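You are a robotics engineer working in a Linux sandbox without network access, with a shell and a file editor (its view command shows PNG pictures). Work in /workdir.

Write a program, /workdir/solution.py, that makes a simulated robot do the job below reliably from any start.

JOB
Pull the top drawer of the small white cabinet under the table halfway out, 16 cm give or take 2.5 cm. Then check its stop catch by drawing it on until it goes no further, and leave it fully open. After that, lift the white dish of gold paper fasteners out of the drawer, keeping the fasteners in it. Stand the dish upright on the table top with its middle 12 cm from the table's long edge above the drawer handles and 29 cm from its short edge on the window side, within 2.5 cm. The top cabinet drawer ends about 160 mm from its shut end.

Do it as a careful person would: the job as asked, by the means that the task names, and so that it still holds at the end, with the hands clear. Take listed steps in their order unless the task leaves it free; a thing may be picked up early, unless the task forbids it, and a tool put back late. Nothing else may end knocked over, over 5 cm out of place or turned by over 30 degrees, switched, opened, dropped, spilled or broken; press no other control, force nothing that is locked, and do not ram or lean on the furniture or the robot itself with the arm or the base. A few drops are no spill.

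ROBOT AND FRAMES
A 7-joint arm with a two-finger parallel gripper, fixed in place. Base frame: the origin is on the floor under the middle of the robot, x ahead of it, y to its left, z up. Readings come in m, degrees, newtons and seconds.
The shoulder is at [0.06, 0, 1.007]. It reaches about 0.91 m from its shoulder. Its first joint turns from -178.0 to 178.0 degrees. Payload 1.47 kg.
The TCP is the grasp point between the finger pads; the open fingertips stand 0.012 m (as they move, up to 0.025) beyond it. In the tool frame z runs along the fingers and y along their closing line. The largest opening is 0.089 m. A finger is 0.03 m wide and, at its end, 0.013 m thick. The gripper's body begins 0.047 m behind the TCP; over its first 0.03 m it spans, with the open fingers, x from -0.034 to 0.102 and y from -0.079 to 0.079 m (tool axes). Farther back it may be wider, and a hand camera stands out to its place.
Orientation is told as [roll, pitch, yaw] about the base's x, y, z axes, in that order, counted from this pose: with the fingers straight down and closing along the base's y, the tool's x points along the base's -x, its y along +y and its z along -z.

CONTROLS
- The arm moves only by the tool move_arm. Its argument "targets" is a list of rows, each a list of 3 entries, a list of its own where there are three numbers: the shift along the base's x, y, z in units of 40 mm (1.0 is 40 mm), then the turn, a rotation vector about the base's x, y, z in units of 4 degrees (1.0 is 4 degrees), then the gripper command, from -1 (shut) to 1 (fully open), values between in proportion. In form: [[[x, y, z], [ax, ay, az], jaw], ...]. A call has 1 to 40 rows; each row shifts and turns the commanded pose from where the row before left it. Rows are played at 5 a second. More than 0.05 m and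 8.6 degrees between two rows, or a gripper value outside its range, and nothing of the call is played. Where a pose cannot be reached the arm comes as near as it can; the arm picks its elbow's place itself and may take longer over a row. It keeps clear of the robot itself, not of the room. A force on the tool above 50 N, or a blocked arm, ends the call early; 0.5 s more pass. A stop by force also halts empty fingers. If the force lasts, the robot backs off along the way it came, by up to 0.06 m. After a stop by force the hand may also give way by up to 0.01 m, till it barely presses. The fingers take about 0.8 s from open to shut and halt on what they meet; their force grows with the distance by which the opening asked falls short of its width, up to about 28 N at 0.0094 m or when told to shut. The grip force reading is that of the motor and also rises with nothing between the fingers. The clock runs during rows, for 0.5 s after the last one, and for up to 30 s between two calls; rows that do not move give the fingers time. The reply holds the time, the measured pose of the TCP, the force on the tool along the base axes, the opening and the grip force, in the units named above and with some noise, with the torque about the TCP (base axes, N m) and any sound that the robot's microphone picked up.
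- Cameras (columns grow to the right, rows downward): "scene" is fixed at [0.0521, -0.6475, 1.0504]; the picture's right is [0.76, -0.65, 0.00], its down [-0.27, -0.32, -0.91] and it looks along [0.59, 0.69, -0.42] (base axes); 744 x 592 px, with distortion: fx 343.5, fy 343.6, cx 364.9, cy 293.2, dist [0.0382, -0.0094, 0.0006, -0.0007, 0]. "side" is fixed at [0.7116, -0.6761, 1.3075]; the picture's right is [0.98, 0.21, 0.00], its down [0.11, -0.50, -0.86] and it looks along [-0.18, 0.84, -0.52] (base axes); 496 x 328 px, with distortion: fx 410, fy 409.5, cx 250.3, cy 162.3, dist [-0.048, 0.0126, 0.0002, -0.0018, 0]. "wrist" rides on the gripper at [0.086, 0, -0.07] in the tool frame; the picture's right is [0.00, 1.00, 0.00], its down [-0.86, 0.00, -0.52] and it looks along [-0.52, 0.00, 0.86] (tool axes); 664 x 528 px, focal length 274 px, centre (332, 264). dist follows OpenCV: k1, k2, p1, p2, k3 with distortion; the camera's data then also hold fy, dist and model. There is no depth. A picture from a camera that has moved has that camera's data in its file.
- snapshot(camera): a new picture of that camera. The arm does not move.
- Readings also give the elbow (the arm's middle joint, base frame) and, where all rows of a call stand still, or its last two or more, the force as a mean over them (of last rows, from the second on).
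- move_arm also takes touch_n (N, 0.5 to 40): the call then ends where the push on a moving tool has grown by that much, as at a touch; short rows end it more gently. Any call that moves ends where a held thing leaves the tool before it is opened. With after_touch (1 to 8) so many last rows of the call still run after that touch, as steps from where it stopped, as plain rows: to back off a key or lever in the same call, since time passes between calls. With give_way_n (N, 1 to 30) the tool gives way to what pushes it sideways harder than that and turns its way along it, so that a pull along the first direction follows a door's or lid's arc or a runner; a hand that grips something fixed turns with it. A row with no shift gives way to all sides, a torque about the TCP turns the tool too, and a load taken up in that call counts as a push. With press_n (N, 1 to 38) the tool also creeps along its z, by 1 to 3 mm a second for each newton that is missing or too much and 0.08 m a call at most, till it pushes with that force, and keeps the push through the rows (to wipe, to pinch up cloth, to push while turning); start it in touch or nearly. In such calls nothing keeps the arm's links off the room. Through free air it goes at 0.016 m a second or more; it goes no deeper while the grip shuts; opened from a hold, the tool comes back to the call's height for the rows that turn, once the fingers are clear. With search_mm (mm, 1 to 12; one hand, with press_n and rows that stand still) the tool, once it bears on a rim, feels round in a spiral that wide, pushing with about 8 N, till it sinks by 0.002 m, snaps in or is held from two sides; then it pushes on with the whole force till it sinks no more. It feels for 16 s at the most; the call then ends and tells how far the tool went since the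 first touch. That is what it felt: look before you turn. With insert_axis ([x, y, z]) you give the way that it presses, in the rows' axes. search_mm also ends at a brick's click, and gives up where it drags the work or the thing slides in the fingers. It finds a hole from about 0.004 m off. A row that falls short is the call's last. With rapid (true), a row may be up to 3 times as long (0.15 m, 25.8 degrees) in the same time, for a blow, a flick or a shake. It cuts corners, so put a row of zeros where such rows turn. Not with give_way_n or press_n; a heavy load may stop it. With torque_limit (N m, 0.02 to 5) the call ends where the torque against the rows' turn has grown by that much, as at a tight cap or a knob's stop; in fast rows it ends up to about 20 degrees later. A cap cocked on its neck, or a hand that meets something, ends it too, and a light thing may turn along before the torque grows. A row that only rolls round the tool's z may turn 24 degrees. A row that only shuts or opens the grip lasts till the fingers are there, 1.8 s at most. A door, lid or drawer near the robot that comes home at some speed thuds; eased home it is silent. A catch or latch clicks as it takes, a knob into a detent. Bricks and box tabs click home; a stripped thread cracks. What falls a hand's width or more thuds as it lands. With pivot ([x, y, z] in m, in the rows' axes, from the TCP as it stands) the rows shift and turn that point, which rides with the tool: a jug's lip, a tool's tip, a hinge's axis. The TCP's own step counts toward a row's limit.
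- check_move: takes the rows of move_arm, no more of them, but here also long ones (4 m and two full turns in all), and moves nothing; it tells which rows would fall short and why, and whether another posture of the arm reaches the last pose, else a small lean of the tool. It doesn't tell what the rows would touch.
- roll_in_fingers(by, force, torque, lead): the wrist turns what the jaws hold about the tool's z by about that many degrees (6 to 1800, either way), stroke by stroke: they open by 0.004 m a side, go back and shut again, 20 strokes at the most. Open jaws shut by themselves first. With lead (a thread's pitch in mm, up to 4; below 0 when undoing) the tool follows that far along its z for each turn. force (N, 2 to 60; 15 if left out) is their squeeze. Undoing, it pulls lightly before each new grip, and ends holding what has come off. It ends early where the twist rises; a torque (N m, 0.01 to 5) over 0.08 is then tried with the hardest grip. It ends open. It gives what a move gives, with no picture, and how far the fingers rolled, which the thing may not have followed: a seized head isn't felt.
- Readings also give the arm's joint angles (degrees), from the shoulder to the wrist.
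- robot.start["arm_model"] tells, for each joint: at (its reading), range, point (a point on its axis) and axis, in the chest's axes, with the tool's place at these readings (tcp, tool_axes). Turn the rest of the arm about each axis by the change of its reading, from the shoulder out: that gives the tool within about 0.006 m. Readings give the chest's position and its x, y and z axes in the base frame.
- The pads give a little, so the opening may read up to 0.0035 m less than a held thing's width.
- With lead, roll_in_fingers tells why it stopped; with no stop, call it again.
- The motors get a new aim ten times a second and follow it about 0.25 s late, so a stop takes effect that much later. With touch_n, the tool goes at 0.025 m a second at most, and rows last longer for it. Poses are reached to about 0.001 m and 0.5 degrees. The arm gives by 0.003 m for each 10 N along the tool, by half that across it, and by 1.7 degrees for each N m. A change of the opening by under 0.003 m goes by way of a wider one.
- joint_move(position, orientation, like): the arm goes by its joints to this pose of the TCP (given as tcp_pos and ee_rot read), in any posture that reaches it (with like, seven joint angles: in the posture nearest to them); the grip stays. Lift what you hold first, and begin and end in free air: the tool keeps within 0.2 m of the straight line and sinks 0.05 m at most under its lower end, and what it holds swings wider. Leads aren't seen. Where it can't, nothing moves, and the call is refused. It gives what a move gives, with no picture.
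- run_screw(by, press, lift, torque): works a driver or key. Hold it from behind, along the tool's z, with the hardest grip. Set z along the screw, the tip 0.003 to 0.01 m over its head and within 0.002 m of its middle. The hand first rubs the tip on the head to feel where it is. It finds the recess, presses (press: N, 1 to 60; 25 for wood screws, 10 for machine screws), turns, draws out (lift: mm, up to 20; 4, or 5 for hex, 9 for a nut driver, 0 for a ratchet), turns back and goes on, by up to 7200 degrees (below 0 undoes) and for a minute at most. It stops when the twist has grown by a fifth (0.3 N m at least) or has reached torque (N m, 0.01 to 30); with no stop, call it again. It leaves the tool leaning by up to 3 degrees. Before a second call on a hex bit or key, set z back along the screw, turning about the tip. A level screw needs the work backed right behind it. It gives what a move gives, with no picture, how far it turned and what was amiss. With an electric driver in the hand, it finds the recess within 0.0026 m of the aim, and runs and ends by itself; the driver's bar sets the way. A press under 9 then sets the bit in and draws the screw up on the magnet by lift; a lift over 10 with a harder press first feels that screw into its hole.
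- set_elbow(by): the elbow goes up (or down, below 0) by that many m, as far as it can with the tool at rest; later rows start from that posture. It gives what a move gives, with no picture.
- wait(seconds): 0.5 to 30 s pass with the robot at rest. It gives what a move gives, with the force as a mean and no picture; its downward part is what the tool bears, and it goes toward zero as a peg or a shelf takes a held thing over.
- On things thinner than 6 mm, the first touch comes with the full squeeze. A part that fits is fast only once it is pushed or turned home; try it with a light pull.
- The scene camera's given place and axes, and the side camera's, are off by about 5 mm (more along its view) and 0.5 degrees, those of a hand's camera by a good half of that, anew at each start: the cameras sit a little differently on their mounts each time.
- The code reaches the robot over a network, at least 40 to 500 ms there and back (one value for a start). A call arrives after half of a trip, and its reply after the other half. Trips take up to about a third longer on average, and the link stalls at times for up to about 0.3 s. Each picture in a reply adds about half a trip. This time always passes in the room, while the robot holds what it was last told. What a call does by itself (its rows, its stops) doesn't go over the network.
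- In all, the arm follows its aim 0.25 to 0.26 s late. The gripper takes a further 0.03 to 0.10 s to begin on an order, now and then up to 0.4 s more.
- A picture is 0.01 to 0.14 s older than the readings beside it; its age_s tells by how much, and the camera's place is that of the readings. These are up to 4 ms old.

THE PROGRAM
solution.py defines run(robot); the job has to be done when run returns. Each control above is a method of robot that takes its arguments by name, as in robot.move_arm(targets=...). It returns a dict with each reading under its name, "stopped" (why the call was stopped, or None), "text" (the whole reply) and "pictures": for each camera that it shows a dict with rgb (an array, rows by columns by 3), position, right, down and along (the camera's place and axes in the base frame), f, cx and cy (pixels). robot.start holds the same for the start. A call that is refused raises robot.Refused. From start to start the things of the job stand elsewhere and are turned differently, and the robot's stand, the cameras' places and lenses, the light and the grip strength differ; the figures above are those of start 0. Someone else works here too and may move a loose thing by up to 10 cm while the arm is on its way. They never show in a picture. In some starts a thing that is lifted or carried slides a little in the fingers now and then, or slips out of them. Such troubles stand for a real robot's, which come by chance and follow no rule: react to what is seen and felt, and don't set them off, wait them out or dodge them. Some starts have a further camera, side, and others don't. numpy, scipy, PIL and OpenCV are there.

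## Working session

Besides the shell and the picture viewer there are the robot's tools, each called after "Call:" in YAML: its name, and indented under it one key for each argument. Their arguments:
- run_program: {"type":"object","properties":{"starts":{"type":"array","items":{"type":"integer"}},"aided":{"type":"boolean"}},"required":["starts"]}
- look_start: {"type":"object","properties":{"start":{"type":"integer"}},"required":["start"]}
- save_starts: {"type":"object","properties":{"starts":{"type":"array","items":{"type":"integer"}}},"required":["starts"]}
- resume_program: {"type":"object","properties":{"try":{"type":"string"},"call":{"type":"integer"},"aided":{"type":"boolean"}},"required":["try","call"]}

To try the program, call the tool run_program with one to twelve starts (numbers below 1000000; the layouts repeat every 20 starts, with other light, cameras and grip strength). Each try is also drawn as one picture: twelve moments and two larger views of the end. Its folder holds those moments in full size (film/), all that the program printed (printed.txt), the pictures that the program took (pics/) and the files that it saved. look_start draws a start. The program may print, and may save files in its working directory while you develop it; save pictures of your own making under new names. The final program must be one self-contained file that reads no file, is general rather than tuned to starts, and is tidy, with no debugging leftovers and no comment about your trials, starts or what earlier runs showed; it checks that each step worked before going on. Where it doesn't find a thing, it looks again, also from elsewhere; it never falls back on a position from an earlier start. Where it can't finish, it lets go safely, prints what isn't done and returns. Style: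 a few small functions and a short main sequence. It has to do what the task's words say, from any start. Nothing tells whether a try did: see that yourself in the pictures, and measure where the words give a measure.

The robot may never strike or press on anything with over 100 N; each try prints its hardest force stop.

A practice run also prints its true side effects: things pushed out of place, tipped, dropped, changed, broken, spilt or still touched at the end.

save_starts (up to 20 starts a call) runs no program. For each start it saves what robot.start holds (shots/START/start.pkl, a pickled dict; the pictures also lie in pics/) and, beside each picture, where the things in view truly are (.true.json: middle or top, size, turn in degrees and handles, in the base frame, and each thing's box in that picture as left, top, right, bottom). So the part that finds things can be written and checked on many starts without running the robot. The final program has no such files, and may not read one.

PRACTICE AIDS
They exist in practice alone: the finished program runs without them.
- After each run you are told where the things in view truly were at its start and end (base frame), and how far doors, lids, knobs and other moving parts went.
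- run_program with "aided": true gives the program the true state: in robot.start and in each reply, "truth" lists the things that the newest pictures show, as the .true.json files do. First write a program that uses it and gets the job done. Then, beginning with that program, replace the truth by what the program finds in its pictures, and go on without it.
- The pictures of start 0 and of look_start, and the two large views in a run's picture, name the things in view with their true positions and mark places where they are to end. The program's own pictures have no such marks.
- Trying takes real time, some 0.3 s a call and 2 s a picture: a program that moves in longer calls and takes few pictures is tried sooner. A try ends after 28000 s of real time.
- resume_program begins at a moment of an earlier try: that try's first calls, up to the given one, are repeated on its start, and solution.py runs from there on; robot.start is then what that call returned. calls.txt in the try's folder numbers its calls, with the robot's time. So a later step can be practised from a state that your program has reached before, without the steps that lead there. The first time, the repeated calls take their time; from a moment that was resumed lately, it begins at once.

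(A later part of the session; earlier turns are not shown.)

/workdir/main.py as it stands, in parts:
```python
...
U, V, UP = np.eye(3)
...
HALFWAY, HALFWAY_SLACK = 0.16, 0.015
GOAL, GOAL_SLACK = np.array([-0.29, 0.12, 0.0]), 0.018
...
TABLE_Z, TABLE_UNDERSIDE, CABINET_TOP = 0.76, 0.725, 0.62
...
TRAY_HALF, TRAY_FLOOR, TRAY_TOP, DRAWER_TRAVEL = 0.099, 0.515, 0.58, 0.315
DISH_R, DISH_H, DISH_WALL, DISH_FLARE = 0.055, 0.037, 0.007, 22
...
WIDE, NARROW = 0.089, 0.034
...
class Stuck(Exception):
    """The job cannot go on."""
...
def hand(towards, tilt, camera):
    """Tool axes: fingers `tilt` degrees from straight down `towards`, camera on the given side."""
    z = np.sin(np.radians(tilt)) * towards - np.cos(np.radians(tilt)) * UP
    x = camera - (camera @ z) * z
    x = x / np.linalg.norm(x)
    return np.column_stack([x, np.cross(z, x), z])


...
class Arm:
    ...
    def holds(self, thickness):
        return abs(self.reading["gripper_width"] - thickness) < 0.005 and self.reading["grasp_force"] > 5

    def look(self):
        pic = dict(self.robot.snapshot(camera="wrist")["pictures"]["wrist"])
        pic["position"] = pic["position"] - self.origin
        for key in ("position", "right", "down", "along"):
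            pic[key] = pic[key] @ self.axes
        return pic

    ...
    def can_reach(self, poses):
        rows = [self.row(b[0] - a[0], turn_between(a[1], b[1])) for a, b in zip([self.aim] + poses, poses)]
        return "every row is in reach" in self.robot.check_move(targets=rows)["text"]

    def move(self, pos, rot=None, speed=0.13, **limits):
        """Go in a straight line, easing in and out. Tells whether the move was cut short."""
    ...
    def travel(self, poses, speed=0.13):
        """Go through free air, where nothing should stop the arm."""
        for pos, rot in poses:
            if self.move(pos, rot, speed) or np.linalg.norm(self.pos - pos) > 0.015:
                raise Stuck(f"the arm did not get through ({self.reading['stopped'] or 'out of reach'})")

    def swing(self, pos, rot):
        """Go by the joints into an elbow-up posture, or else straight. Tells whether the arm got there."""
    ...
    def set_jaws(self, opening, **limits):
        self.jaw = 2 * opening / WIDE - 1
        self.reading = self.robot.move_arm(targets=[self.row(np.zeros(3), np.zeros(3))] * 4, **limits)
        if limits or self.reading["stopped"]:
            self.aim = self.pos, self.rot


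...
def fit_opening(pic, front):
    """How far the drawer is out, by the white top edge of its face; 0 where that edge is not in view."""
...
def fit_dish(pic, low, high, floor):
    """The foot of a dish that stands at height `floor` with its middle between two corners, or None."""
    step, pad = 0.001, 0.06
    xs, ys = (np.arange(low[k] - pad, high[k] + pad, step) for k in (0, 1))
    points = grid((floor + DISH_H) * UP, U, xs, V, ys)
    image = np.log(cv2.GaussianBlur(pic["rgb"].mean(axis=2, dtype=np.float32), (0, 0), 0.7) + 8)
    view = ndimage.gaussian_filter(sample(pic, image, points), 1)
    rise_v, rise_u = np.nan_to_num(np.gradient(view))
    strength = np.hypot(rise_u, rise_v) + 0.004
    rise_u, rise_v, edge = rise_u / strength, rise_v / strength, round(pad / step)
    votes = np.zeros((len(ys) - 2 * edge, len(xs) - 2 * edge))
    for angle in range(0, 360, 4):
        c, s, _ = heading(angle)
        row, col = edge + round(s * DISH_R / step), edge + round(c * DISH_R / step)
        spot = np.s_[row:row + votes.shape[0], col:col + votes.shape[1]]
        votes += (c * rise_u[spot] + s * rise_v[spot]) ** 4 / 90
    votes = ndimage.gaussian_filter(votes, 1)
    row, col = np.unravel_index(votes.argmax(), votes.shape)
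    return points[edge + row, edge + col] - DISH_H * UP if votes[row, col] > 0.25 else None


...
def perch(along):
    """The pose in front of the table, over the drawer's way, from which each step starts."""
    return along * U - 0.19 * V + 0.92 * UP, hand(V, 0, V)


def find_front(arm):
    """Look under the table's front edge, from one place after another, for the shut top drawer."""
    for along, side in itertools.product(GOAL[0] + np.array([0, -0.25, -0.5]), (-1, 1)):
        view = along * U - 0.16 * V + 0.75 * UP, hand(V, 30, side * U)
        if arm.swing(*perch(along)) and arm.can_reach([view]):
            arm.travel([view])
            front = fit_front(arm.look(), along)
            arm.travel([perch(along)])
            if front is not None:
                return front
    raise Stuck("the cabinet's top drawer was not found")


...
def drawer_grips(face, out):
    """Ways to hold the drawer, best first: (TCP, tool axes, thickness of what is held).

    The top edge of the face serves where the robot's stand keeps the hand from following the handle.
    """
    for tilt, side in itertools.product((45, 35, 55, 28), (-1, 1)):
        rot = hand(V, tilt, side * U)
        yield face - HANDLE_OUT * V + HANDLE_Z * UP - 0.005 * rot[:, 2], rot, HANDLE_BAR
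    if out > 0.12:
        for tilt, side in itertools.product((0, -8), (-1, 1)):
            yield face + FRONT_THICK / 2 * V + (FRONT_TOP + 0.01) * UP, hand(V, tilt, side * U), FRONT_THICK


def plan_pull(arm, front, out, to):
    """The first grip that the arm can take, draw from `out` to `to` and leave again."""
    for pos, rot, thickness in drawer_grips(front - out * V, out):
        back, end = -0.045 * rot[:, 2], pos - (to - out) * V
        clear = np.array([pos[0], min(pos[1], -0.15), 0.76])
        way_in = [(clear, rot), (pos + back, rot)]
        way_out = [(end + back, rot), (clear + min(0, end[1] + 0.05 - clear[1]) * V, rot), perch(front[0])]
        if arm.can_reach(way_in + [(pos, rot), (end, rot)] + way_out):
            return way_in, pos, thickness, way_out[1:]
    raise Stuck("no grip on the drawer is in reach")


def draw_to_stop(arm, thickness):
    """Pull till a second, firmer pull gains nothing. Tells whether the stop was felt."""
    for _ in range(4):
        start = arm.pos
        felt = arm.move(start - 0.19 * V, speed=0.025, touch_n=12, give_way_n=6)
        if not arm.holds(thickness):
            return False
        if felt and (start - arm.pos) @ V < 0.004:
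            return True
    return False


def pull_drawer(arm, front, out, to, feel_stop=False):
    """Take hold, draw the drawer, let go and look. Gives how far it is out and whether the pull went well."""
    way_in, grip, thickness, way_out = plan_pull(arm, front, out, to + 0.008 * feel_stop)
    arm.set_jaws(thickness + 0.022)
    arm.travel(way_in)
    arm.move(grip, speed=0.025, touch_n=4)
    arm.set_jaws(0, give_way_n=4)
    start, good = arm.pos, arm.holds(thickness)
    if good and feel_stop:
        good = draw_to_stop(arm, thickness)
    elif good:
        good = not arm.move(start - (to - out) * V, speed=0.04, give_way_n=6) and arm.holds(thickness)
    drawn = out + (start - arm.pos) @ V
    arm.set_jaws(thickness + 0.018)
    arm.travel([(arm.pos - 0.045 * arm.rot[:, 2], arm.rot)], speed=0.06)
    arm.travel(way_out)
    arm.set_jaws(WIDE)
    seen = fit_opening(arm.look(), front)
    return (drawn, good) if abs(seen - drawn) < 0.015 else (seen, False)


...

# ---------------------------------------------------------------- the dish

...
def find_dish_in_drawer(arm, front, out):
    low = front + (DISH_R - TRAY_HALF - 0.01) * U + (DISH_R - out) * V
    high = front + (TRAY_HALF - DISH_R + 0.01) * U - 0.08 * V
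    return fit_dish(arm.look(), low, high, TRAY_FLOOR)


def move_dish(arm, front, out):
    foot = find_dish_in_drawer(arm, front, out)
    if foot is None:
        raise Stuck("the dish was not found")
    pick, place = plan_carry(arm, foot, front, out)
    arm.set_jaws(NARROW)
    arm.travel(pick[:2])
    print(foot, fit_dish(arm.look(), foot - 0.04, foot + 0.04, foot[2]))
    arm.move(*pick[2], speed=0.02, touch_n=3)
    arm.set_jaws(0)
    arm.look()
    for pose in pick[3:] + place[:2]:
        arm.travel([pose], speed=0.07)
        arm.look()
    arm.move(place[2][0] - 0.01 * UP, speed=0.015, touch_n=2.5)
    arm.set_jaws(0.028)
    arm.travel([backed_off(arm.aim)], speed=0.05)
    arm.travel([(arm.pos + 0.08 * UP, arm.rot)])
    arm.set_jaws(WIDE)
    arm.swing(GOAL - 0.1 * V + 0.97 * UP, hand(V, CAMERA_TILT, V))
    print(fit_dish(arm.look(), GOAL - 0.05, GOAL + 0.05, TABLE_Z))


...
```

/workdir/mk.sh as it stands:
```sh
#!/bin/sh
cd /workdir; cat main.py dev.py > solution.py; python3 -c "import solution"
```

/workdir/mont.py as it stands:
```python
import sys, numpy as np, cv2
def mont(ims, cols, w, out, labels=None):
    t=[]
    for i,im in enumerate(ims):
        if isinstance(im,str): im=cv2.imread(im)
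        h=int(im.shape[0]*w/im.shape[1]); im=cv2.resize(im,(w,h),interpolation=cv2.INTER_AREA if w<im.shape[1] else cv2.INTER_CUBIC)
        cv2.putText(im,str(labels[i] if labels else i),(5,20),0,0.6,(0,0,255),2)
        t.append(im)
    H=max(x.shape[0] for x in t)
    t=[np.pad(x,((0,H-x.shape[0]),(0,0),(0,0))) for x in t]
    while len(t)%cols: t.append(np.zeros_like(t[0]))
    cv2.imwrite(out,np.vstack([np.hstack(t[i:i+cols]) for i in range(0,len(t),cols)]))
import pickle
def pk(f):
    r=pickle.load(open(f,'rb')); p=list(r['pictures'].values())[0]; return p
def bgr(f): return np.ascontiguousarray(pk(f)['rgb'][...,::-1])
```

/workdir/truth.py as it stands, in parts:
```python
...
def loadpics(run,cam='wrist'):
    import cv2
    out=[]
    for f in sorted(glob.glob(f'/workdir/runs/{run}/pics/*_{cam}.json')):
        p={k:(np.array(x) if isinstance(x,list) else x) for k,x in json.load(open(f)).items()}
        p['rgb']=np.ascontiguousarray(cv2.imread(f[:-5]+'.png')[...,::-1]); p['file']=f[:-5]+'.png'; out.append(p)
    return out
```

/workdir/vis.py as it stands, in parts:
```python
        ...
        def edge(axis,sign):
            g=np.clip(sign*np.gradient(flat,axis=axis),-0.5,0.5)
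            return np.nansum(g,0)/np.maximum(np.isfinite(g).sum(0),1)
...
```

```bash
cd /workdir; tail -n +8 runs/010_start16/log.txt | cut -c1-235
```

```text
7 swing<find_table t16.0 p[0.5165, -0.0886, 1.0297] F[0.1, -0.3, 0.4] w0.0888/0.0 q[-21, -22, 8, 140, 18, 33, -26]  
8 look<find_table []
   fit_corner -> (array([ 0.542, -0.298,  0.76 ]), np.float64(3.552713678800501e-15))
9 swing<find_front<open_halfway t18.8 p[-0.2901, -0.1897, 0.9196] F[0.3, -0.2, -0.5] w0.0888/0.0 q[-43, -42, 39, 154, 28, 64, -26]  
10 can_reach<find_front<open_halfway every row is in reach
11 move<travel<find_front t24.0 p[-0.2897, -0.1605, 0.7504] F[0.5, 0.2, -0.1] w0.0888/0.1 q[-10, 15, 8, 177, 2, -42, -94]  
12 look<find_front<open_halfway []
   fit_front -> [-0.29   0.026  0.   ]
13 move<travel<find_front t30.1 p[-0.2896, -0.19, 0.9207] F[-0.2, 1.0, 0.4] w0.0888/0.0 q[-44, -42, 39, 153, 28, 65, -26]  
14 can_reach<plan_pull<pull_drawer would fall short: row 2, 4, 5, 6 (row 2: joint 5 at its end (1 is at the shoulder); short by 0.021 m and 0.0 degrees; another post
15 can_reach<plan_pull<pull_drawer would fall short: row 2, 3, 4, 5, 6 (row 2: the arm would meet the robot's body; short by 0.025 m and 1.0 degrees; another posture
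16 can_reach<plan_pull<pull_drawer would fall short: row 4, 5 (row 4: joint 5 at its end (1 is at the shoulder); short by 0.03 m and 0.0 degrees; another posture of 
17 can_reach<plan_pull<pull_drawer would fall short: row 4, 5 (row 4: joint 5, 7 at its end (1 is at the shoulder); short by 0.032 m and 1.0 degrees; another posture
18 can_reach<plan_pull<pull_drawer would fall short: row 1, 2, 3, 4, 5, 6, 7 (row 1: joint 5 at its end (1 is at the shoulder); short by 0.009 m and 5.0 degrees; ano
19 can_reach<plan_pull<pull_drawer would fall short: row 1, 2, 3, 4, 5, 6 (row 1: the arm would meet the robot's body; short by 0.007 m and 4.0 degrees; another post
20 can_reach<plan_pull<pull_drawer every row is in reach
21 set_jaws<pull_drawer<g t34.7 p[-0.2898, -0.1901, 0.9206] F[-0.1, -0.4, 0.0] w0.034/0.0 q[-44, -42, 39, 153, 28, 65, -25]  
22 move<travel<pull_drawer t39.6 p[-0.2897, -0.1504, 0.7594] F[-0.5, 0.0, 0.5] w0.034/0.1 q[-8, 8, 5, 175, -1, -31, -91]  
23 move<travel<pull_drawer t42.2 p[-0.2898, -0.0381, 0.5957] F[0.9, 0.7, -0.4] w0.034/0.0 q[-4, 56, 2, 139, 1, -42, -93]  
24 move<pull_drawer<g t45.0 p[-0.2896, -0.0171, 0.5561] F[0.2, -0.4, 0.3] w0.034/0.1 q[-3, 64, 2, 130, 0, -41, -93] {'touch_n': 4} 
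25 set_jaws<pull_drawer<g t47.0 p[-0.2906, -0.0153, 0.557] F[-0.5, 3.3, 0.4] w0.0123/21.4 q[-3, 64, 2, 130, 1, -41, -93] {'give_way_n': 4} 
26 move<pull_drawer<g t52.1 p[-0.2906, -0.1505, 0.5574] F[-1.5, -1.4, 0.3] w0.0123/21.4 q[38, 81, -30, 146, -14, -70, -43] {'give_way_n': 6} stopped in row 16: the arm was blocked (hand on something outside); th | out of reach, approac
27 set_jaws<pull_drawer<g t54.4 p[-0.2906, -0.1505, 0.5574] F[-0.3, 0.8, 0.7] w0.0297/0.1 q[38, 81, -30, 146, -13, -70, -43]  
28 move<travel<pull_drawer t56.5 p[-0.2905, -0.1701, 0.5976] F[-0.5, 0.7, 0.3] w0.0297/0.1 q[44, 78, -35, 154, -16, -74, -39]  
29 move<travel<pull_drawer t58.9 p[-0.2901, -0.1481, 0.7603] F[-0.8, 0.3, 0.2] w0.0297/0.0 q[63, 38, -76, 169, -52, -48, -37]  
30 move<travel<pull_drawer t63.8 p[-0.29, -0.1883, 0.9199] F[0.3, 0.4, -0.4] w0.0297/0.1 q[71, 58, -110, 134, -126, -80, 115]  
31 set_jaws<pull_drawer<g t66.1 p[-0.2902, -0.1884, 0.9199] F[-0.0, -0.4, 0.0] w0.0888/0.0 q[71, 58, -110, 134, -126, -80, 115]  
32 look<pull_drawer<g []
   fit_opening -> 0.13200000000000006
   pull_drawer -> (np.float64(0.13519999999999993), False)
33 can_reach<plan_pull<pull_drawer would fall short: row 2, 3, 4, 5, 6 (row 2: the arm would meet the robot's body; short by 0.066 m and 0.0 degrees; another posture
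34 can_reach<plan_pull<pull_drawer would fall short: row 1, 2, 3, 4, 5, 6 (row 1: the arm would meet the robot's body; short by 0.008 m and 5.0 degrees; another post
35 can_reach<plan_pull<pull_drawer would fall short: row 2, 5 (row 2: the arm would meet the robot's body; short by 0.019 m and 0.0 degrees; another posture of the a
36 can_reach<plan_pull<pull_drawer would fall short: row 2, 4, 5 (row 2: the arm would meet the robot's body; short by 0.031 m and 0.0 degrees; another posture of th
37 can_reach<plan_pull<pull_drawer would fall short: row 2, 3, 4, 5, 6 (row 2: the arm would meet the robot's body; short by 0.143 m and 0.0 degrees; another posture
38 can_reach<plan_pull<pull_drawer would fall short: row 1, 2, 3, 4, 5, 6, 7 (row 1: the arm would meet the robot's body; short by 0.032 m and 20.0 degrees; another 
39 can_reach<plan_pull<pull_drawer every row is in reach
40 set_jaws<pull_drawer<g t70.9 p[-0.2902, -0.1884, 0.9199] F[-0.2, -0.5, 0.9] w0.0336/0.0 q[71, 58, -110, 134, -126, -80, 115]  
41 move<travel<pull_drawer t75.9 p[-0.2895, -0.15, 0.7597] F[-0.1, 0.4, 0.3] w0.0336/0.2 q[61, 32, -74, 170, -48, -44, -44]  
42 move<travel<pull_drawer t78.3 p[-0.2902, -0.1715, 0.5958] F[0.6, -0.4, -0.6] w0.0336/0.0 q[42, 77, -33, 154, -15, -74, -42]  
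43 move<pull_drawer<g t81.2 p[-0.29, -0.1499, 0.5566] F[1.0, 0.3, -1.1] w0.0336/0.0 q[44, 85, -34, 145, -14, -71, -36] {'touch_n': 4} 
44 set_jaws<pull_drawer<g t83.3 p[-0.2901, -0.15, 0.5567] F[0.5, 0.5, -0.6] w0.0122/21.9 q[44, 85, -34, 145, -14, -71, -36] {'give_way_n': 4} 
45 move<pull_drawer<g t85.4 p[-0.29, -0.1731, 0.5567] F[0.1, 2.7, 0.3] w0.0122/22.5 q[56, 95, -37, 147, -12, -78, -21] {'give_way_n': 6} 
46 set_jaws<pull_drawer<g t87.4 p[-0.2901, -0.1746, 0.5568] F[-0.5, -0.1, 0.4] w0.0302/0.1 q[57, 95, -37, 147, -12, -78, -21]  
47 move<travel<pull_drawer t89.2 p[-0.2906, -0.197, 0.5966] F[-0.3, -0.3, 0.1] w0.0302/0.1 q[61, 92, -39, 156, -14, -82, -20]  
48 move<travel<pull_drawer t91.7 p[-0.2904, -0.1535, 0.7596] F[-0.4, -0.2, -0.1] w0.0302/0.1 q[70, 73, -81, 165, -57, -75, -13]  
49 move<travel<pull_drawer t96.5 p[-0.29, -0.1913, 0.9199] F[0.3, -0.2, 0.1] w0.0302/0.0 q[72, 56, -109, 134, -128, -79, 116]  
50 set_jaws<pull_drawer<g t98.7 p[-0.2901, -0.1914, 0.9198] F[0.6, 0.7, 0.7] w0.0882/0.1 q[72, 56, -109, 134, -128, -79, 116]  
51 look<pull_drawer<g []
   fit_opening -> 0.15400000000000008
   pull_drawer -> (np.float64(0.15829999999999994), True)
52 can_reach<plan_pull<pull_drawer would fall short: row 2, 3, 4, 5, 6, 7 (row 2: the arm would meet the robot's body; short by 0.163 m and 0.0 degrees; another post
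53 can_reach<plan_pull<pull_drawer would fall short: row 1, 2, 3, 4, 5, 6, 7 (row 1: the arm would meet the robot's body; short by 0.021 m and 13.0 degrees; another 
54 can_reach<plan_pull<pull_drawer would fall short: row 2, 3, 4, 5, 6, 7 (row 2: the arm would meet the robot's body; short by 0.053 m and 0.0 degrees; another post
55 can_reach<plan_pull<pull_drawer would fall short: row 2, 3, 4, 5, 6, 7 (row 2: the arm would meet the robot's body; short by 0.053 m and 0.0 degrees; another post
56 can_reach<plan_pull<pull_drawer would fall short: row 1, 2, 3, 4, 5, 6, 7 (row 1: the arm would meet the robot's body; short by 0.013 m and 9.0 degrees; another p
57 can_reach<plan_pull<pull_drawer would fall short: row 1, 2, 3, 4, 5, 6, 7 (row 1: the arm would meet the robot's body; short by 0.049 m and 32.0 degrees; another 
58 can_reach<plan_pull<pull_drawer would fall short: row 2, 4, 5, 6, 7 (row 2: the arm would meet the robot's body; short by 0.008 m and 0.0 degrees; another posture
59 can_reach<plan_pull<pull_drawer would fall short: row 2, 4, 5, 6, 7 (row 2: the arm would meet the robot's body; short by 0.009 m and 0.0 degrees; another posture
60 can_reach<plan_pull<pull_drawer every row is in reach
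61 set_jaws<pull_drawer<g t104.3 p[-0.2901, -0.1914, 0.9198] F[0.0, 0.1, -0.3] w0.0389/0.1 q[72, 56, -109, 134, -128, -79, 116]  
62 move<travel<pull_drawer t109.0 p[-0.2901, -0.1515, 0.7597] F[-0.3, -0.6, -0.3] w0.0389/0.1 q[48, 39, -65, 132, -125, -44, 34]  
63 move<travel<pull_drawer t111.0 p[-0.2904, -0.1252, 0.6533] F[0.3, 0.4, 0.3] w0.0389/0.2 q[32, 52, -46, 126, -109, -36, 22]  
64 move<pull_drawer<g t113.8 p[-0.2893, -0.1253, 0.6085] F[0.6, 0.2, -0.2] w0.0389/0.1 q[26, 56, -39, 124, -101, -32, 15] {'touch_n': 4} 
65 set_jaws<pull_drawer<g t115.8 p[-0.29, -0.1242, 0.6082] F[-0.3, 2.7, 1.3] w0.016/22.2 q[26, 56, -39, 124, -101, -32, 15] {'give_way_n': 4} 
66 move<draw_to_stop<pull_drawer t123.4 p[-0.2899, -0.2794, 0.6082] F[0.8, 1.2, -1.0] w0.016/22.2 q[37, 58, -40, 163, -48, -47, -39] {'touch_n': 12, 'give_way_n': 6} stopped in row 34: the force on the tool changed by as much as was as
67 move<draw_to_stop<pull_drawer t124.8 p[-0.2899, -0.2795, 0.608] F[0.3, 2.3, -0.2] w0.016/21.9 q[37, 58, -40, 164, -47, -48, -40] {'touch_n': 12, 'give_way_n': 6} stopped in row 4: the force on the tool changed by as much as was aske
68 set_jaws<pull_drawer<g t126.8 p[-0.2899, -0.2795, 0.608] F[-0.7, -0.2, 0.5] w0.0349/0.0 q[37, 58, -40, 164, -47, -47, -40]  
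69 move<travel<pull_drawer t128.7 p[-0.2903, -0.2816, 0.6538] F[-0.0, -0.5, 0.8] w0.0349/0.1 q[40, 44, -50, 169, -58, -39, -37]  
70 move<travel<pull_drawer t130.8 p[-0.2897, -0.2392, 0.7601] F[0.0, 0.4, 0.7] w0.0349/0.0 q[62, 30, -80, 152, -124, -37, 24]  
71 move<travel<pull_drawer t135.4 p[-0.2893, -0.191, 0.9202] F[-0.9, 1.8, 0.4] w0.0349/0.0 q[72, 56, -110, 134, -127, -80, 115]  
72 set_jaws<pull_drawer<g t137.6 p[-0.2893, -0.191, 0.9202] F[0.7, 0.5, -0.3] w0.0882/0.0 q[72, 56, -110, 134, -127, -80, 116]  
73 look<pull_drawer<g [([-0.288, -0.04, 0.534], 0), ([-0.296, -0.052, 0.528], 0), ([-0.276, -0.04, 0.528], 0), ([-0.296, -0.028, 0.528], 0)]
   fit_opening -> 0.3090000000000002
   pull_drawer -> (np.float64(0.31359999999999993), True)
74 look<find_dish_in_drawer<move_dish [([-0.288, -0.04, 0.534], 0), ([-0.296, -0.052, 0.528], 0), ([-0.276, -0.04, 0.528], 0), ([-0.296, -0.028, 0.528], 0)]
   fit_dish -> [-0.251  -0.1966  0.515 ]
75 can_reach<plan_carry<move_dish would fall short: row 2, 3, 4 (row 2: joint 6, 7 at its end (1 is at the shoulder); short by 0.054 m and 1.0 degrees; another post
76 can_reach<plan_carry<move_dish every row is in reach
77 set_jaws<move_dish t143.0 p[-0.2893, -0.191, 0.9202] F[0.7, -0.4, -0.9] w0.0334/0.1 q[72, 56, -110, 134, -127, -80, 116]  
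78 move<travel<move_dish t149.6 p[-0.3005, -0.1484, 0.88] F[-0.9, 0.1, -0.2] w0.0334/0.0 q[57, 42, -66, 108, -159, -69, 26]  
79 move<travel<move_dish t152.8 p[-0.3006, -0.1453, 0.6024] F[0.5, -0.2, 0.6] w0.0334/0.1 q[40, 72, -43, 101, -137, -46, 22]  
80 look<move_dish [([-0.288, -0.04, 0.534], 0), ([-0.296, -0.052, 0.528], 0), ([-0.276, -0.04, 0.528], 0), ([-0.296, -0.028, 0.528], 0)]
   fit_dish -> [-0.286  -0.1956  0.515 ]
81 move<move_dish t154.9 p[-0.3013, -0.1418, 0.5999] F[0.6, -0.0, -0.5] w0.0334/0.0 q[40, 72, -42, 101, -136, -45, 22] {'touch_n': 3} stopped in row 4: the arm was blocked (forearm on something outside); 
82 set_jaws<move_dish t156.9 p[-0.3013, -0.1422, 0.6] F[1.1, 0.1, 0.3] w0.0001/17.5 q[40, 72, -42, 101, -136, -45, 22]  
83 look<move_dish [([-0.288, -0.04, 0.534], 0), ([-0.296, -0.052, 0.528], 0), ([-0.276, -0.04, 0.528], 0), ([-0.296, -0.028, 0.528], 0)]
84 move<travel<move_dish t158.6 p[-0.3007, -0.1381, 0.5974] F[-0.0, -0.6, -0.5] w0.0001/18.1 q[40, 72, -42, 101, -136, -44, 21]  stopped in row 3: the arm was blocked (forearm on something outside); 
```

```bash
cd /workdir; grep -E "^(26|81) " runs/010_start16/log.txt | cut -c180-; python3 -c "
from mont import *
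from truth import *
P=loadpics('010_start16'); print([p['file'][-13:-10] for p in P])
import glob
F=sorted(glob.glob('runs/010_start16/film/*.png')); print(F)
mont([p['file'] for p in P[6:11]]+[F[-1]],3,560,'v/m.png')
"
```

```text
 (hand on something outside); th | out of reach, approached as far as the arm can: row 16 (row 16: the arm would meet the robot's body; short by 0.007 m and 0.0 degrees)
m on something outside); 
['000', '002', '005', '007', '010', '015', '041', '064', '091', '093', '100', '103']
['runs/010_start16/film/00_0s.png', 'runs/010_start16/film/01_16s.png', 'runs/010_start16/film/02_30s.png', 'runs/010_start16/film/03_45s.png', 'runs/010_start16/film/04_59s.png', 'runs/010_start16/film/05_76s.png', 'runs/010_start16/film/06_88s.png', 'runs/010_start16/film/07_102s.png', 'runs/010_start16/film/08_116s.png', 'runs/010_start16/film/09_131s.png', 'runs/010_start16/film/10_150s.png', 'runs/010_start16/film/11_159s.png']
```

View /workdir/v/m.png

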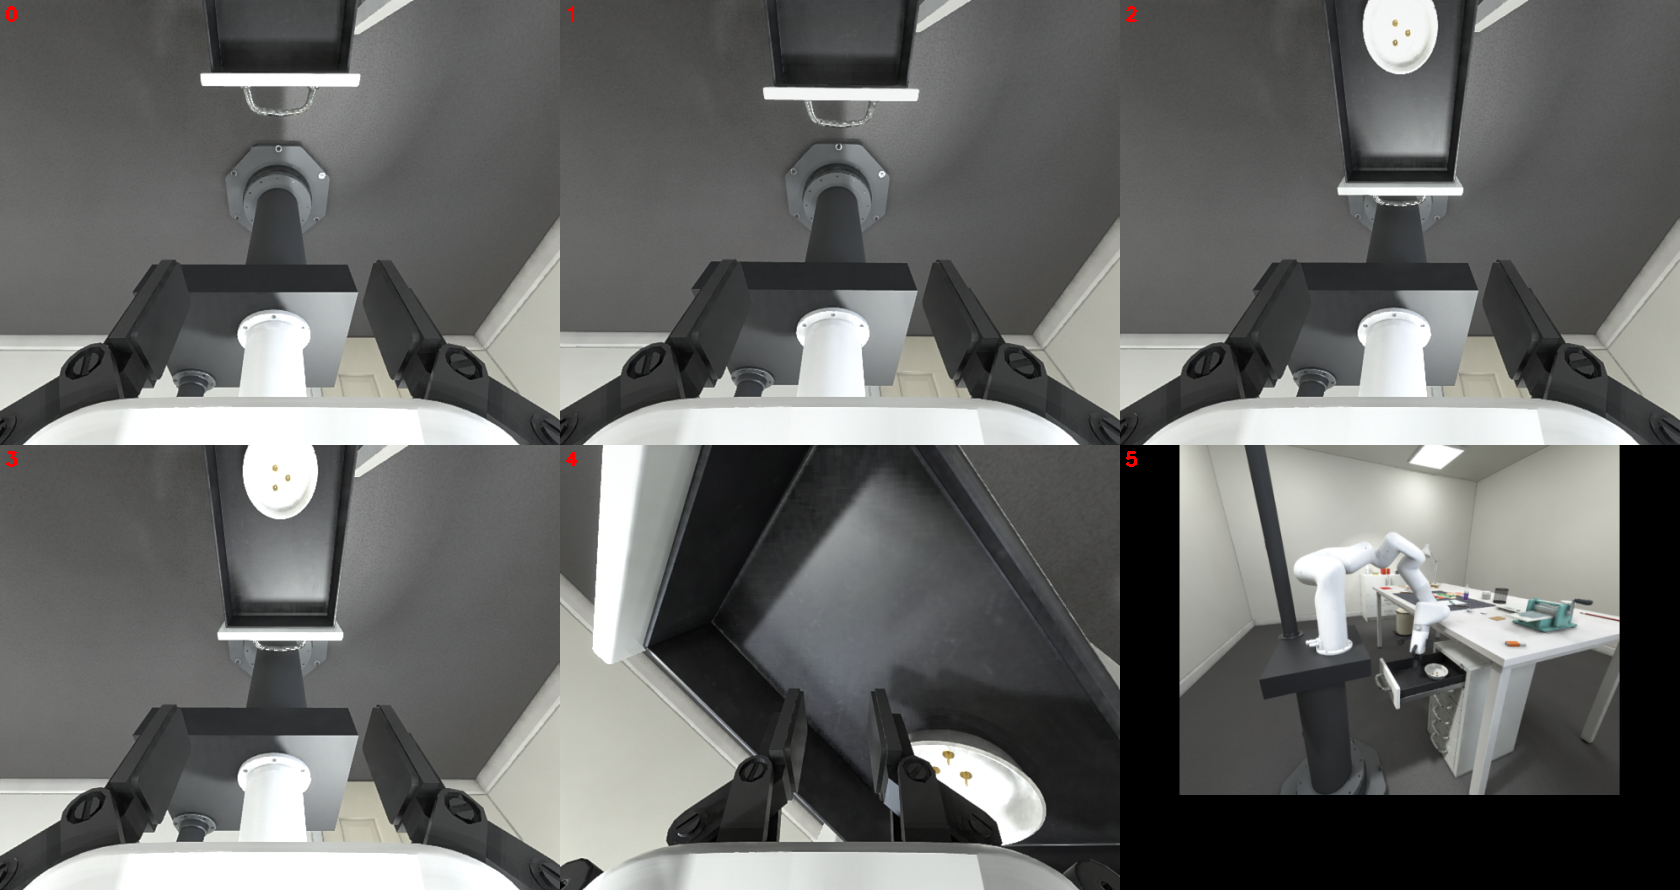

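```bash
cd /workdir
python3 - <<'E'
import re
s=open('main.py').read()
def sub(a,b):
    global s
    assert s.count(a)==1,a
    s=s.replace(a,b)
def block(start,end,new):
    global s
    i=s.index(start); j=s.index(end,i) if end else len(s)
    s=s[:i]+new+s[j:]
sub("return along * U - 0.19 * V + 0.92 * UP, hand(V, 0, V)\n",'''return along * U - 0.14 * V + 0.98 * UP, hand(V, 0, V)


def go_to_perch(arm, along):
    """Rise as the hand stands, then take up the perch in a fresh posture with the hand open."""
    pos, rot = perch(along)
    arm.move(pos)
    if arm.pos[2] < 0.9 or not arm.swing(pos, rot):
        raise Stuck("the arm did not get back above the drawer")
    arm.set_jaws(WIDE)
''')
sub("""            arm.travel([perch(along)])
""","""            go_to_perch(arm, along)
""")
sub("""    if out > 0.12:
        for tilt, side in itertools.product((0, -8), (-1, 1)):""","""    if out > 0.1:
        for tilt, side in itertools.product((10, 0), (-1, 1)):""")
block("def plan_pull","def draw_to_stop",'''def leave_drawer(pos, rot):
    """Poses that back the hand off a grip on the drawer and raise it clear of the table's edge."""
    back = pos - 0.045 * rot[:, 2]
    return [(back, rot), (np.array([pos[0], min(pos[1] + 0.05, -0.15), 0.76]), rot)]


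def plan_pull(arm, front, out, to):
    """The first grip that the arm can take, draw from `out` to `to` and leave again, or None."""
    for pos, rot, thickness in drawer_grips(front - out * V, out):
        end = pos - (to - out) * V
        if arm.can_reach(leave_drawer(pos, rot)[::-1] + [(pos, rot), (end, rot)] + leave_drawer(end, rot)):
            return pos, rot, thickness
    return None


''')
block("def pull_drawer","# ---------------------------------------------------------------- the dish",'''def pull_drawer(arm, front, out, grip, to=None):
    """Take hold, draw the drawer to `to` or else to its stop, let go and look.

    Gives how far the drawer is out, and whether it was left at its stop.
    """
    pos, rot, thickness = grip
    arm.set_jaws(thickness + 0.022)
    arm.travel(leave_drawer(pos, rot)[::-1])
    arm.move(pos, speed=0.025, touch_n=4)
    arm.set_jaws(0, give_way_n=4)
    start, at_stop = arm.pos, False
    if arm.holds(thickness) and to is None:
        at_stop = draw_to_stop(arm, thickness)
    elif arm.holds(thickness):
        arm.move(start - (to - out) * V, speed=0.04, give_way_n=6)
    drawn = out + (start - arm.pos) @ V
    arm.set_jaws(thickness + 0.018)
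    back, clear = leave_drawer(arm.pos, arm.rot)
    arm.move(*back, speed=0.06)
    arm.move(*clear)
    go_to_perch(arm, front[0])
    seen = fit_opening(arm.look(), front)
    return (drawn, at_stop) if abs(seen - drawn) < 0.015 else (seen, False)


def open_halfway(arm):
    """Gives the shut drawer's place and how far the drawer is out. A cramped arm does it in two pulls."""
    out = 0.0
    for _ in range(5):
        if out == 0:
            front = find_front(arm)
        for to in (HALFWAY, 0.115):
            grip = plan_pull(arm, front, out, to + 0.03)
            if grip:
                break
        else:
            raise Stuck("no grip on the drawer is in reach")
        out, _ = pull_drawer(arm, front, out, grip, to)
        if abs(out - HALFWAY) < HALFWAY_SLACK:
            return front, out
    raise Stuck("the drawer did not come to halfway")


def open_fully(arm, front, out):
    for _ in range(4):
        grip = plan_pull(arm, front, out, DRAWER_TRAVEL + 0.03) or plan_pull(arm, front, out, DRAWER_TRAVEL + 0.005)
        if not grip:
            raise Stuck("no grip on the drawer is in reach")
        out, at_stop = pull_drawer(arm, front, out, grip)
        if at_stop:
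            return out
    raise Stuck("the drawer's stop was not felt")


''')
sub("""    strength = np.hypot(rise_u, rise_v) + 0.004
""","""    strength = np.hypot(rise_u, rise_v) + (0.05 if floor < TABLE_Z else 0.004)
""")
sub("""        votes += (c * rise_u[spot] + s * rise_v[spot]) ** 4 / 90
""","""        fall = -c * rise_u[spot] - s * rise_v[spot]
        votes += (fall.clip(0) if floor < TABLE_Z else fall) ** 4 / 90
""")
sub("votes[row, col] > 0.25","votes[row, col] > 0.12")
sub("(TRAY_HALF - DISH_R + 0.01) * U - 0.08 * V","(TRAY_HALF - DISH_R + 0.01) * U - 0.02 * V")
sub("""    print(foot, fit_dish(arm.look(), foot - 0.04, foot + 0.04, foot[2]))
""","""    fit_dish(arm.look(), foot - 0.04, foot + 0.04, foot[2])
""")
sub("print(fit_dish(arm.look(), GOAL - 0.05, GOAL + 0.05, TABLE_Z))","fit_dish(arm.look(), GOAL - 0.05, GOAL + 0.05, TABLE_Z)")
open('main.py','w').write(s)
E
./mk.sh
cat > summ.py <<'E'
import sys,glob,re
for d in sorted(glob.glob(f'runs/{sys.argv[1]}*')):
    L=open(d+'/log.txt').read().split('\n'); print('==',d, 'checks',sum('can_reach' in l for l in L))
    for l in L:
        if re.search(sys.argv[2],l): print(re.sub(r'np.float64|array|0000000+\d|9999999+\d|stopped in |<g| the force on the tool changed.*','',l)[:int(sys.argv[3]) if len(sys.argv)>3 else 170])
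E
```

```text
(no output)
```

Call:
run_program:
  starts: [16,0,5,6]
  aided: true

```text
start 16: the program ran to its end; ended at 165 s after 96 calls; force stops 0; side effects: none; picture: runs/011_start16/film.png
truly, at the start (base frame, m): top cabinet drawer middle [0.688, -0.01, 0.537], slid to 0.0 (shut 0.0, open 0.315); right front of the table top [0.64, -0.07, 0.76], turned -90.0 degrees; eraser middle [0.66, -0.24, 0.766], turned -20.0 degrees
truly, at the end (base frame, m): top cabinet drawer middle [0.373, -0.01, 0.537], slid to 0.315 (shut 0.0, open 0.315); bead dish middle [0.662, -0.008, 0.778], turned -89.0 degrees; right front of the table top [0.64, -0.07, 0.76], turned -90.0 degrees; paper fastener middle [0.652, 0.001, 0.772], turned -89.0 degrees; paper fastener middle [0.664, -0.018, 0.772], turned -88.0 degrees; paper fastener middle [0.676, 0.001, 0.772], turned -89.0 degrees; eraser middle [0.66, -0.24, 0.766], turned -20.0 degrees; gift tag middle [0.87, 0.015, 0.761], turned -84.0 degrees; stud pot middle [0.822, 0.166, 0.769], turned -90.0 degrees; embossing folder middle [0.884, -0.13, 0.822], turned to -0.0 degrees (shut 0.0, open 100.0); press bed middle [0.895, -0.13, 0.816], slid to 0.0 (shut 0.0, open 0.172); stud pot lid middle [0.872, 0.111, 0.764], turned -90.0 degrees
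truly, parts that move: top cabinet drawer slides from 0 (shut) to 315 (open) mm: 0 at the start, 0 to 315 on the way, 315 at the end; embossing folder turns from 0 (shut) to 100 (open) degrees: -0 at the start, -0 to -0 on the way, -0 at the end; press bed slides from 0 (shut) to 172 (open) mm: 0 at the start, 0 to 0 on the way, 0 at the end; second cabinet drawer slides from 0 (shut) to 315 (open) mm: 0 at the start, 0 to 0 on the way, 0 at the end; third cabinet drawer slides from 0 (shut) to 315 (open) mm: 0 at the start, 0 to 0 on the way, 0 at the end; fourth cabinet drawer slides from 0 (shut) to 315 (open) mm: 0 at the start, 0 to 0 on the way, 0 at the end; fifth cabinet drawer slides from 0 (shut) to 315 (open) mm: 0 at the start, 0 to 0 on the way, 0 at the end; tweezers leaf turns from 0 (shut) to 5 (open) degrees: -0 at the start, -0 to -0 on the way, -0 at the end

start 0: the program ran to its end; ended at 147 s after 68 calls; force stops 0; side effects: none; picture: runs/011_start0/film.png
truly, at the start (base frame, m): top cabinet drawer middle [0.776, 0.267, 0.537], slid to 0.0 (shut 0.0, open 0.315); right front of the table top [0.785, 0.191, 0.76], turned -45.0 degrees
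truly, at the end (base frame, m): top cabinet drawer middle [0.553, 0.044, 0.537], slid to 0.315 (shut 0.0, open 0.315); bead dish middle [0.756, 0.252, 0.778], turned 132.0 degrees; right front of the table top [0.785, 0.191, 0.76], turned -45.0 degrees; paper fastener middle [0.76, 0.242, 0.772], turned 130.0 degrees; paper fastener middle [0.764, 0.266, 0.772], turned 123.0 degrees; eraser middle [0.919, 0.085, 0.766], turned 25.0 degrees; stud pot middle [0.746, 0.486, 0.769], turned -45.0 degrees; gift tag middle [0.887, 0.414, 0.761], turned -39.0 degrees; embossing folder middle [1.0, 0.321, 0.822], turned to -0.0 degrees (shut 0.0, open 100.0); press bed middle [1.007, 0.329, 0.816], slid to 0.0 (shut 0.0, open 0.172); stud pot lid middle [0.821, 0.483, 0.764], turned -45.0 degrees
truly, parts that move: top cabinet drawer slides from 0 (shut) to 315 (open) mm: 0 at the start, 0 to 315 on the way, 315 at the end; embossing folder turns from 0 (shut) to 100 (open) degrees: -0 at the start, -0 to -0 on the way, -0 at the end; press bed slides from 0 (shut) to 172 (open) mm: 0 at the start, 0 to 0 on the way, 0 at the end; second cabinet drawer slides from 0 (shut) to 315 (open) mm: 0 at the start, 0 to 0 on the way, 0 at the end; third cabinet drawer slides from 0 (shut) to 315 (open) mm: 0 at the start, 0 to 0 on the way, 0 at the end; fourth cabinet drawer slides from 0 (shut) to 315 (open) mm: 0 at the start, 0 to 0 on the way, 0 at the end; fifth cabinet drawer slides from 0 (shut) to 315 (open) mm: 0 at the start, 0 to 0 on the way, 0 at the end; tweezers leaf turns from 0 (shut) to 5 (open) degrees: -0 at the start, -0 to -0 on the way, -0 at the end

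start 5: the program ran to its end; ended at 120 s after 56 calls; force stops 0; side effects: paper fastener tipped; picture: runs/011_start5/film.png
truly, at the start (base frame, m): top cabinet drawer middle [0.762, -0.069, 0.537], slid to 0.0 (shut 0.0, open 0.315); right front of the table top [0.686, -0.078, 0.76], turned -135.0 degrees; eraser middle [0.58, -0.212, 0.766], turned -65.0 degrees; embossing folder middle [0.816, -0.292, 0.822], turned to -0.0 degrees (shut 0.0, open 100.0); press bed middle [0.824, -0.3, 0.816], slid to 0.0 (shut 0.0, open 0.172); gift tag middle [0.909, -0.18, 0.761], turned -129.0 degrees
truly, at the end (base frame, m): top cabinet drawer middle [0.539, 0.154, 0.537], slid to 0.315 (shut 0.0, open 0.315); bead dish middle [0.587, 0.1, 0.534], turned -134.0 degrees; right front of the table top [0.686, -0.078, 0.76], turned -135.0 degrees; paper fastener middle [0.595, 0.108, 0.528], turned 47.0 degrees; paper fastener middle [0.606, 0.085, 0.525], turned 161.0 degrees; paper fastener middle [0.6, 0.088, 0.528], turned -16.0 degrees; eraser middle [0.58, -0.212, 0.766], turned -65.0 degrees; second cabinet drawer middle [0.762, -0.069, 0.441], slid to 0.0 (shut 0.0, open 0.315)
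truly, parts that move: top cabinet drawer slides from 0 (shut) to 315 (open) mm: 0 at the start, 0 to 315 on the way, 315 at the end; embossing folder turns from 0 (shut) to 100 (open) degrees: -0 at the start, -0 to -0 on the way, -0 at the end; press bed slides from 0 (shut) to 172 (open) mm: 0 at the start, 0 to 0 on the way, 0 at the end; second cabinet drawer slides from 0 (shut) to 315 (open) mm: 0 at the start, 0 to 0 on the way, 0 at the end; third cabinet drawer slides from 0 (shut) to 315 (open) mm: 0 at the start, 0 to 0 on the way, 0 at the end; fourth cabinet drawer slides from 0 (shut) to 315 (open) mm: 0 at the start, 0 to 0 on the way, 0 at the end; fifth cabinet drawer slides from 0 (shut) to 315 (open) mm: 0 at the start, 0 to 0 on the way, 0 at the end
Not done: the arm did not get through (stopped in row 12: the held thing left the tool; the commanded pose is now the measured one)

start 6: the program ran to its end; ended at 175 s after 70 calls; force stops 0; side effects: none; picture: runs/011_start6/film.png
truly, at the start (base frame, m): top cabinet drawer middle [0.705, 0.479, 0.537], slid to 0.0 (shut 0.0, open 0.315); right front of the table top [0.714, 0.403, 0.76], turned -45.0 degrees
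truly, at the end (base frame, m): top cabinet drawer middle [0.483, 0.257, 0.537], slid to 0.315 (shut 0.0, open 0.315); bead dish middle [0.688, 0.46, 0.778], turned -40.0 degrees; right front of the table top [0.714, 0.403, 0.76], turned -45.0 degrees; paper fastener middle [0.674, 0.456, 0.772], turned -40.0 degrees; paper fastener middle [0.697, 0.453, 0.772], turned -39.0 degrees; paper fastener middle [0.69, 0.474, 0.772], turned -41.0 degrees; eraser middle [0.848, 0.297, 0.766], turned 25.0 degrees; gift tag middle [0.816, 0.626, 0.761], turned -39.0 degrees; embossing folder middle [0.929, 0.533, 0.822], turned to -0.0 degrees (shut 0.0, open 100.0); stud pot middle [0.676, 0.698, 0.769], turned -45.0 degrees; press bed middle [0.936, 0.541, 0.816], slid to 0.0 (shut 0.0, open 0.172); stud pot lid middle [0.75, 0.695, 0.764], turned -45.0 degrees
truly, parts that move: top cabinet drawer slides from 0 (shut) to 315 (open) mm: 0 at the start, 0 to 315 on the way, 315 at the end; embossing folder turns from 0 (shut) to 100 (open) degrees: -0 at the start, -0 to -0 on the way, -0 at the end; press bed slides from 0 (shut) to 172 (open) mm: 0 at the start, 0 to 0 on the way, 0 at the end; second cabinet drawer slides from 0 (shut) to 315 (open) mm: 0 at the start, 0 to 0 on the way, 0 at the end; third cabinet drawer slides from 0 (shut) to 315 (open) mm: 0 at the start, 0 to 0 on the way, 0 at the end; fourth cabinet drawer slides from 0 (shut) to 315 (open) mm: 0 at the start, 0 to 0 on the way, 0 at the end; fifth cabinet drawer slides from 0 (shut) to 315 (open) mm: 0 at the start, 0 to 0 on the way, 0 at the end; tweezers leaf turns from 0 (shut) to 5 (open) degrees: -0 at the start, -0 to -0 on the way, -0 at the end
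```

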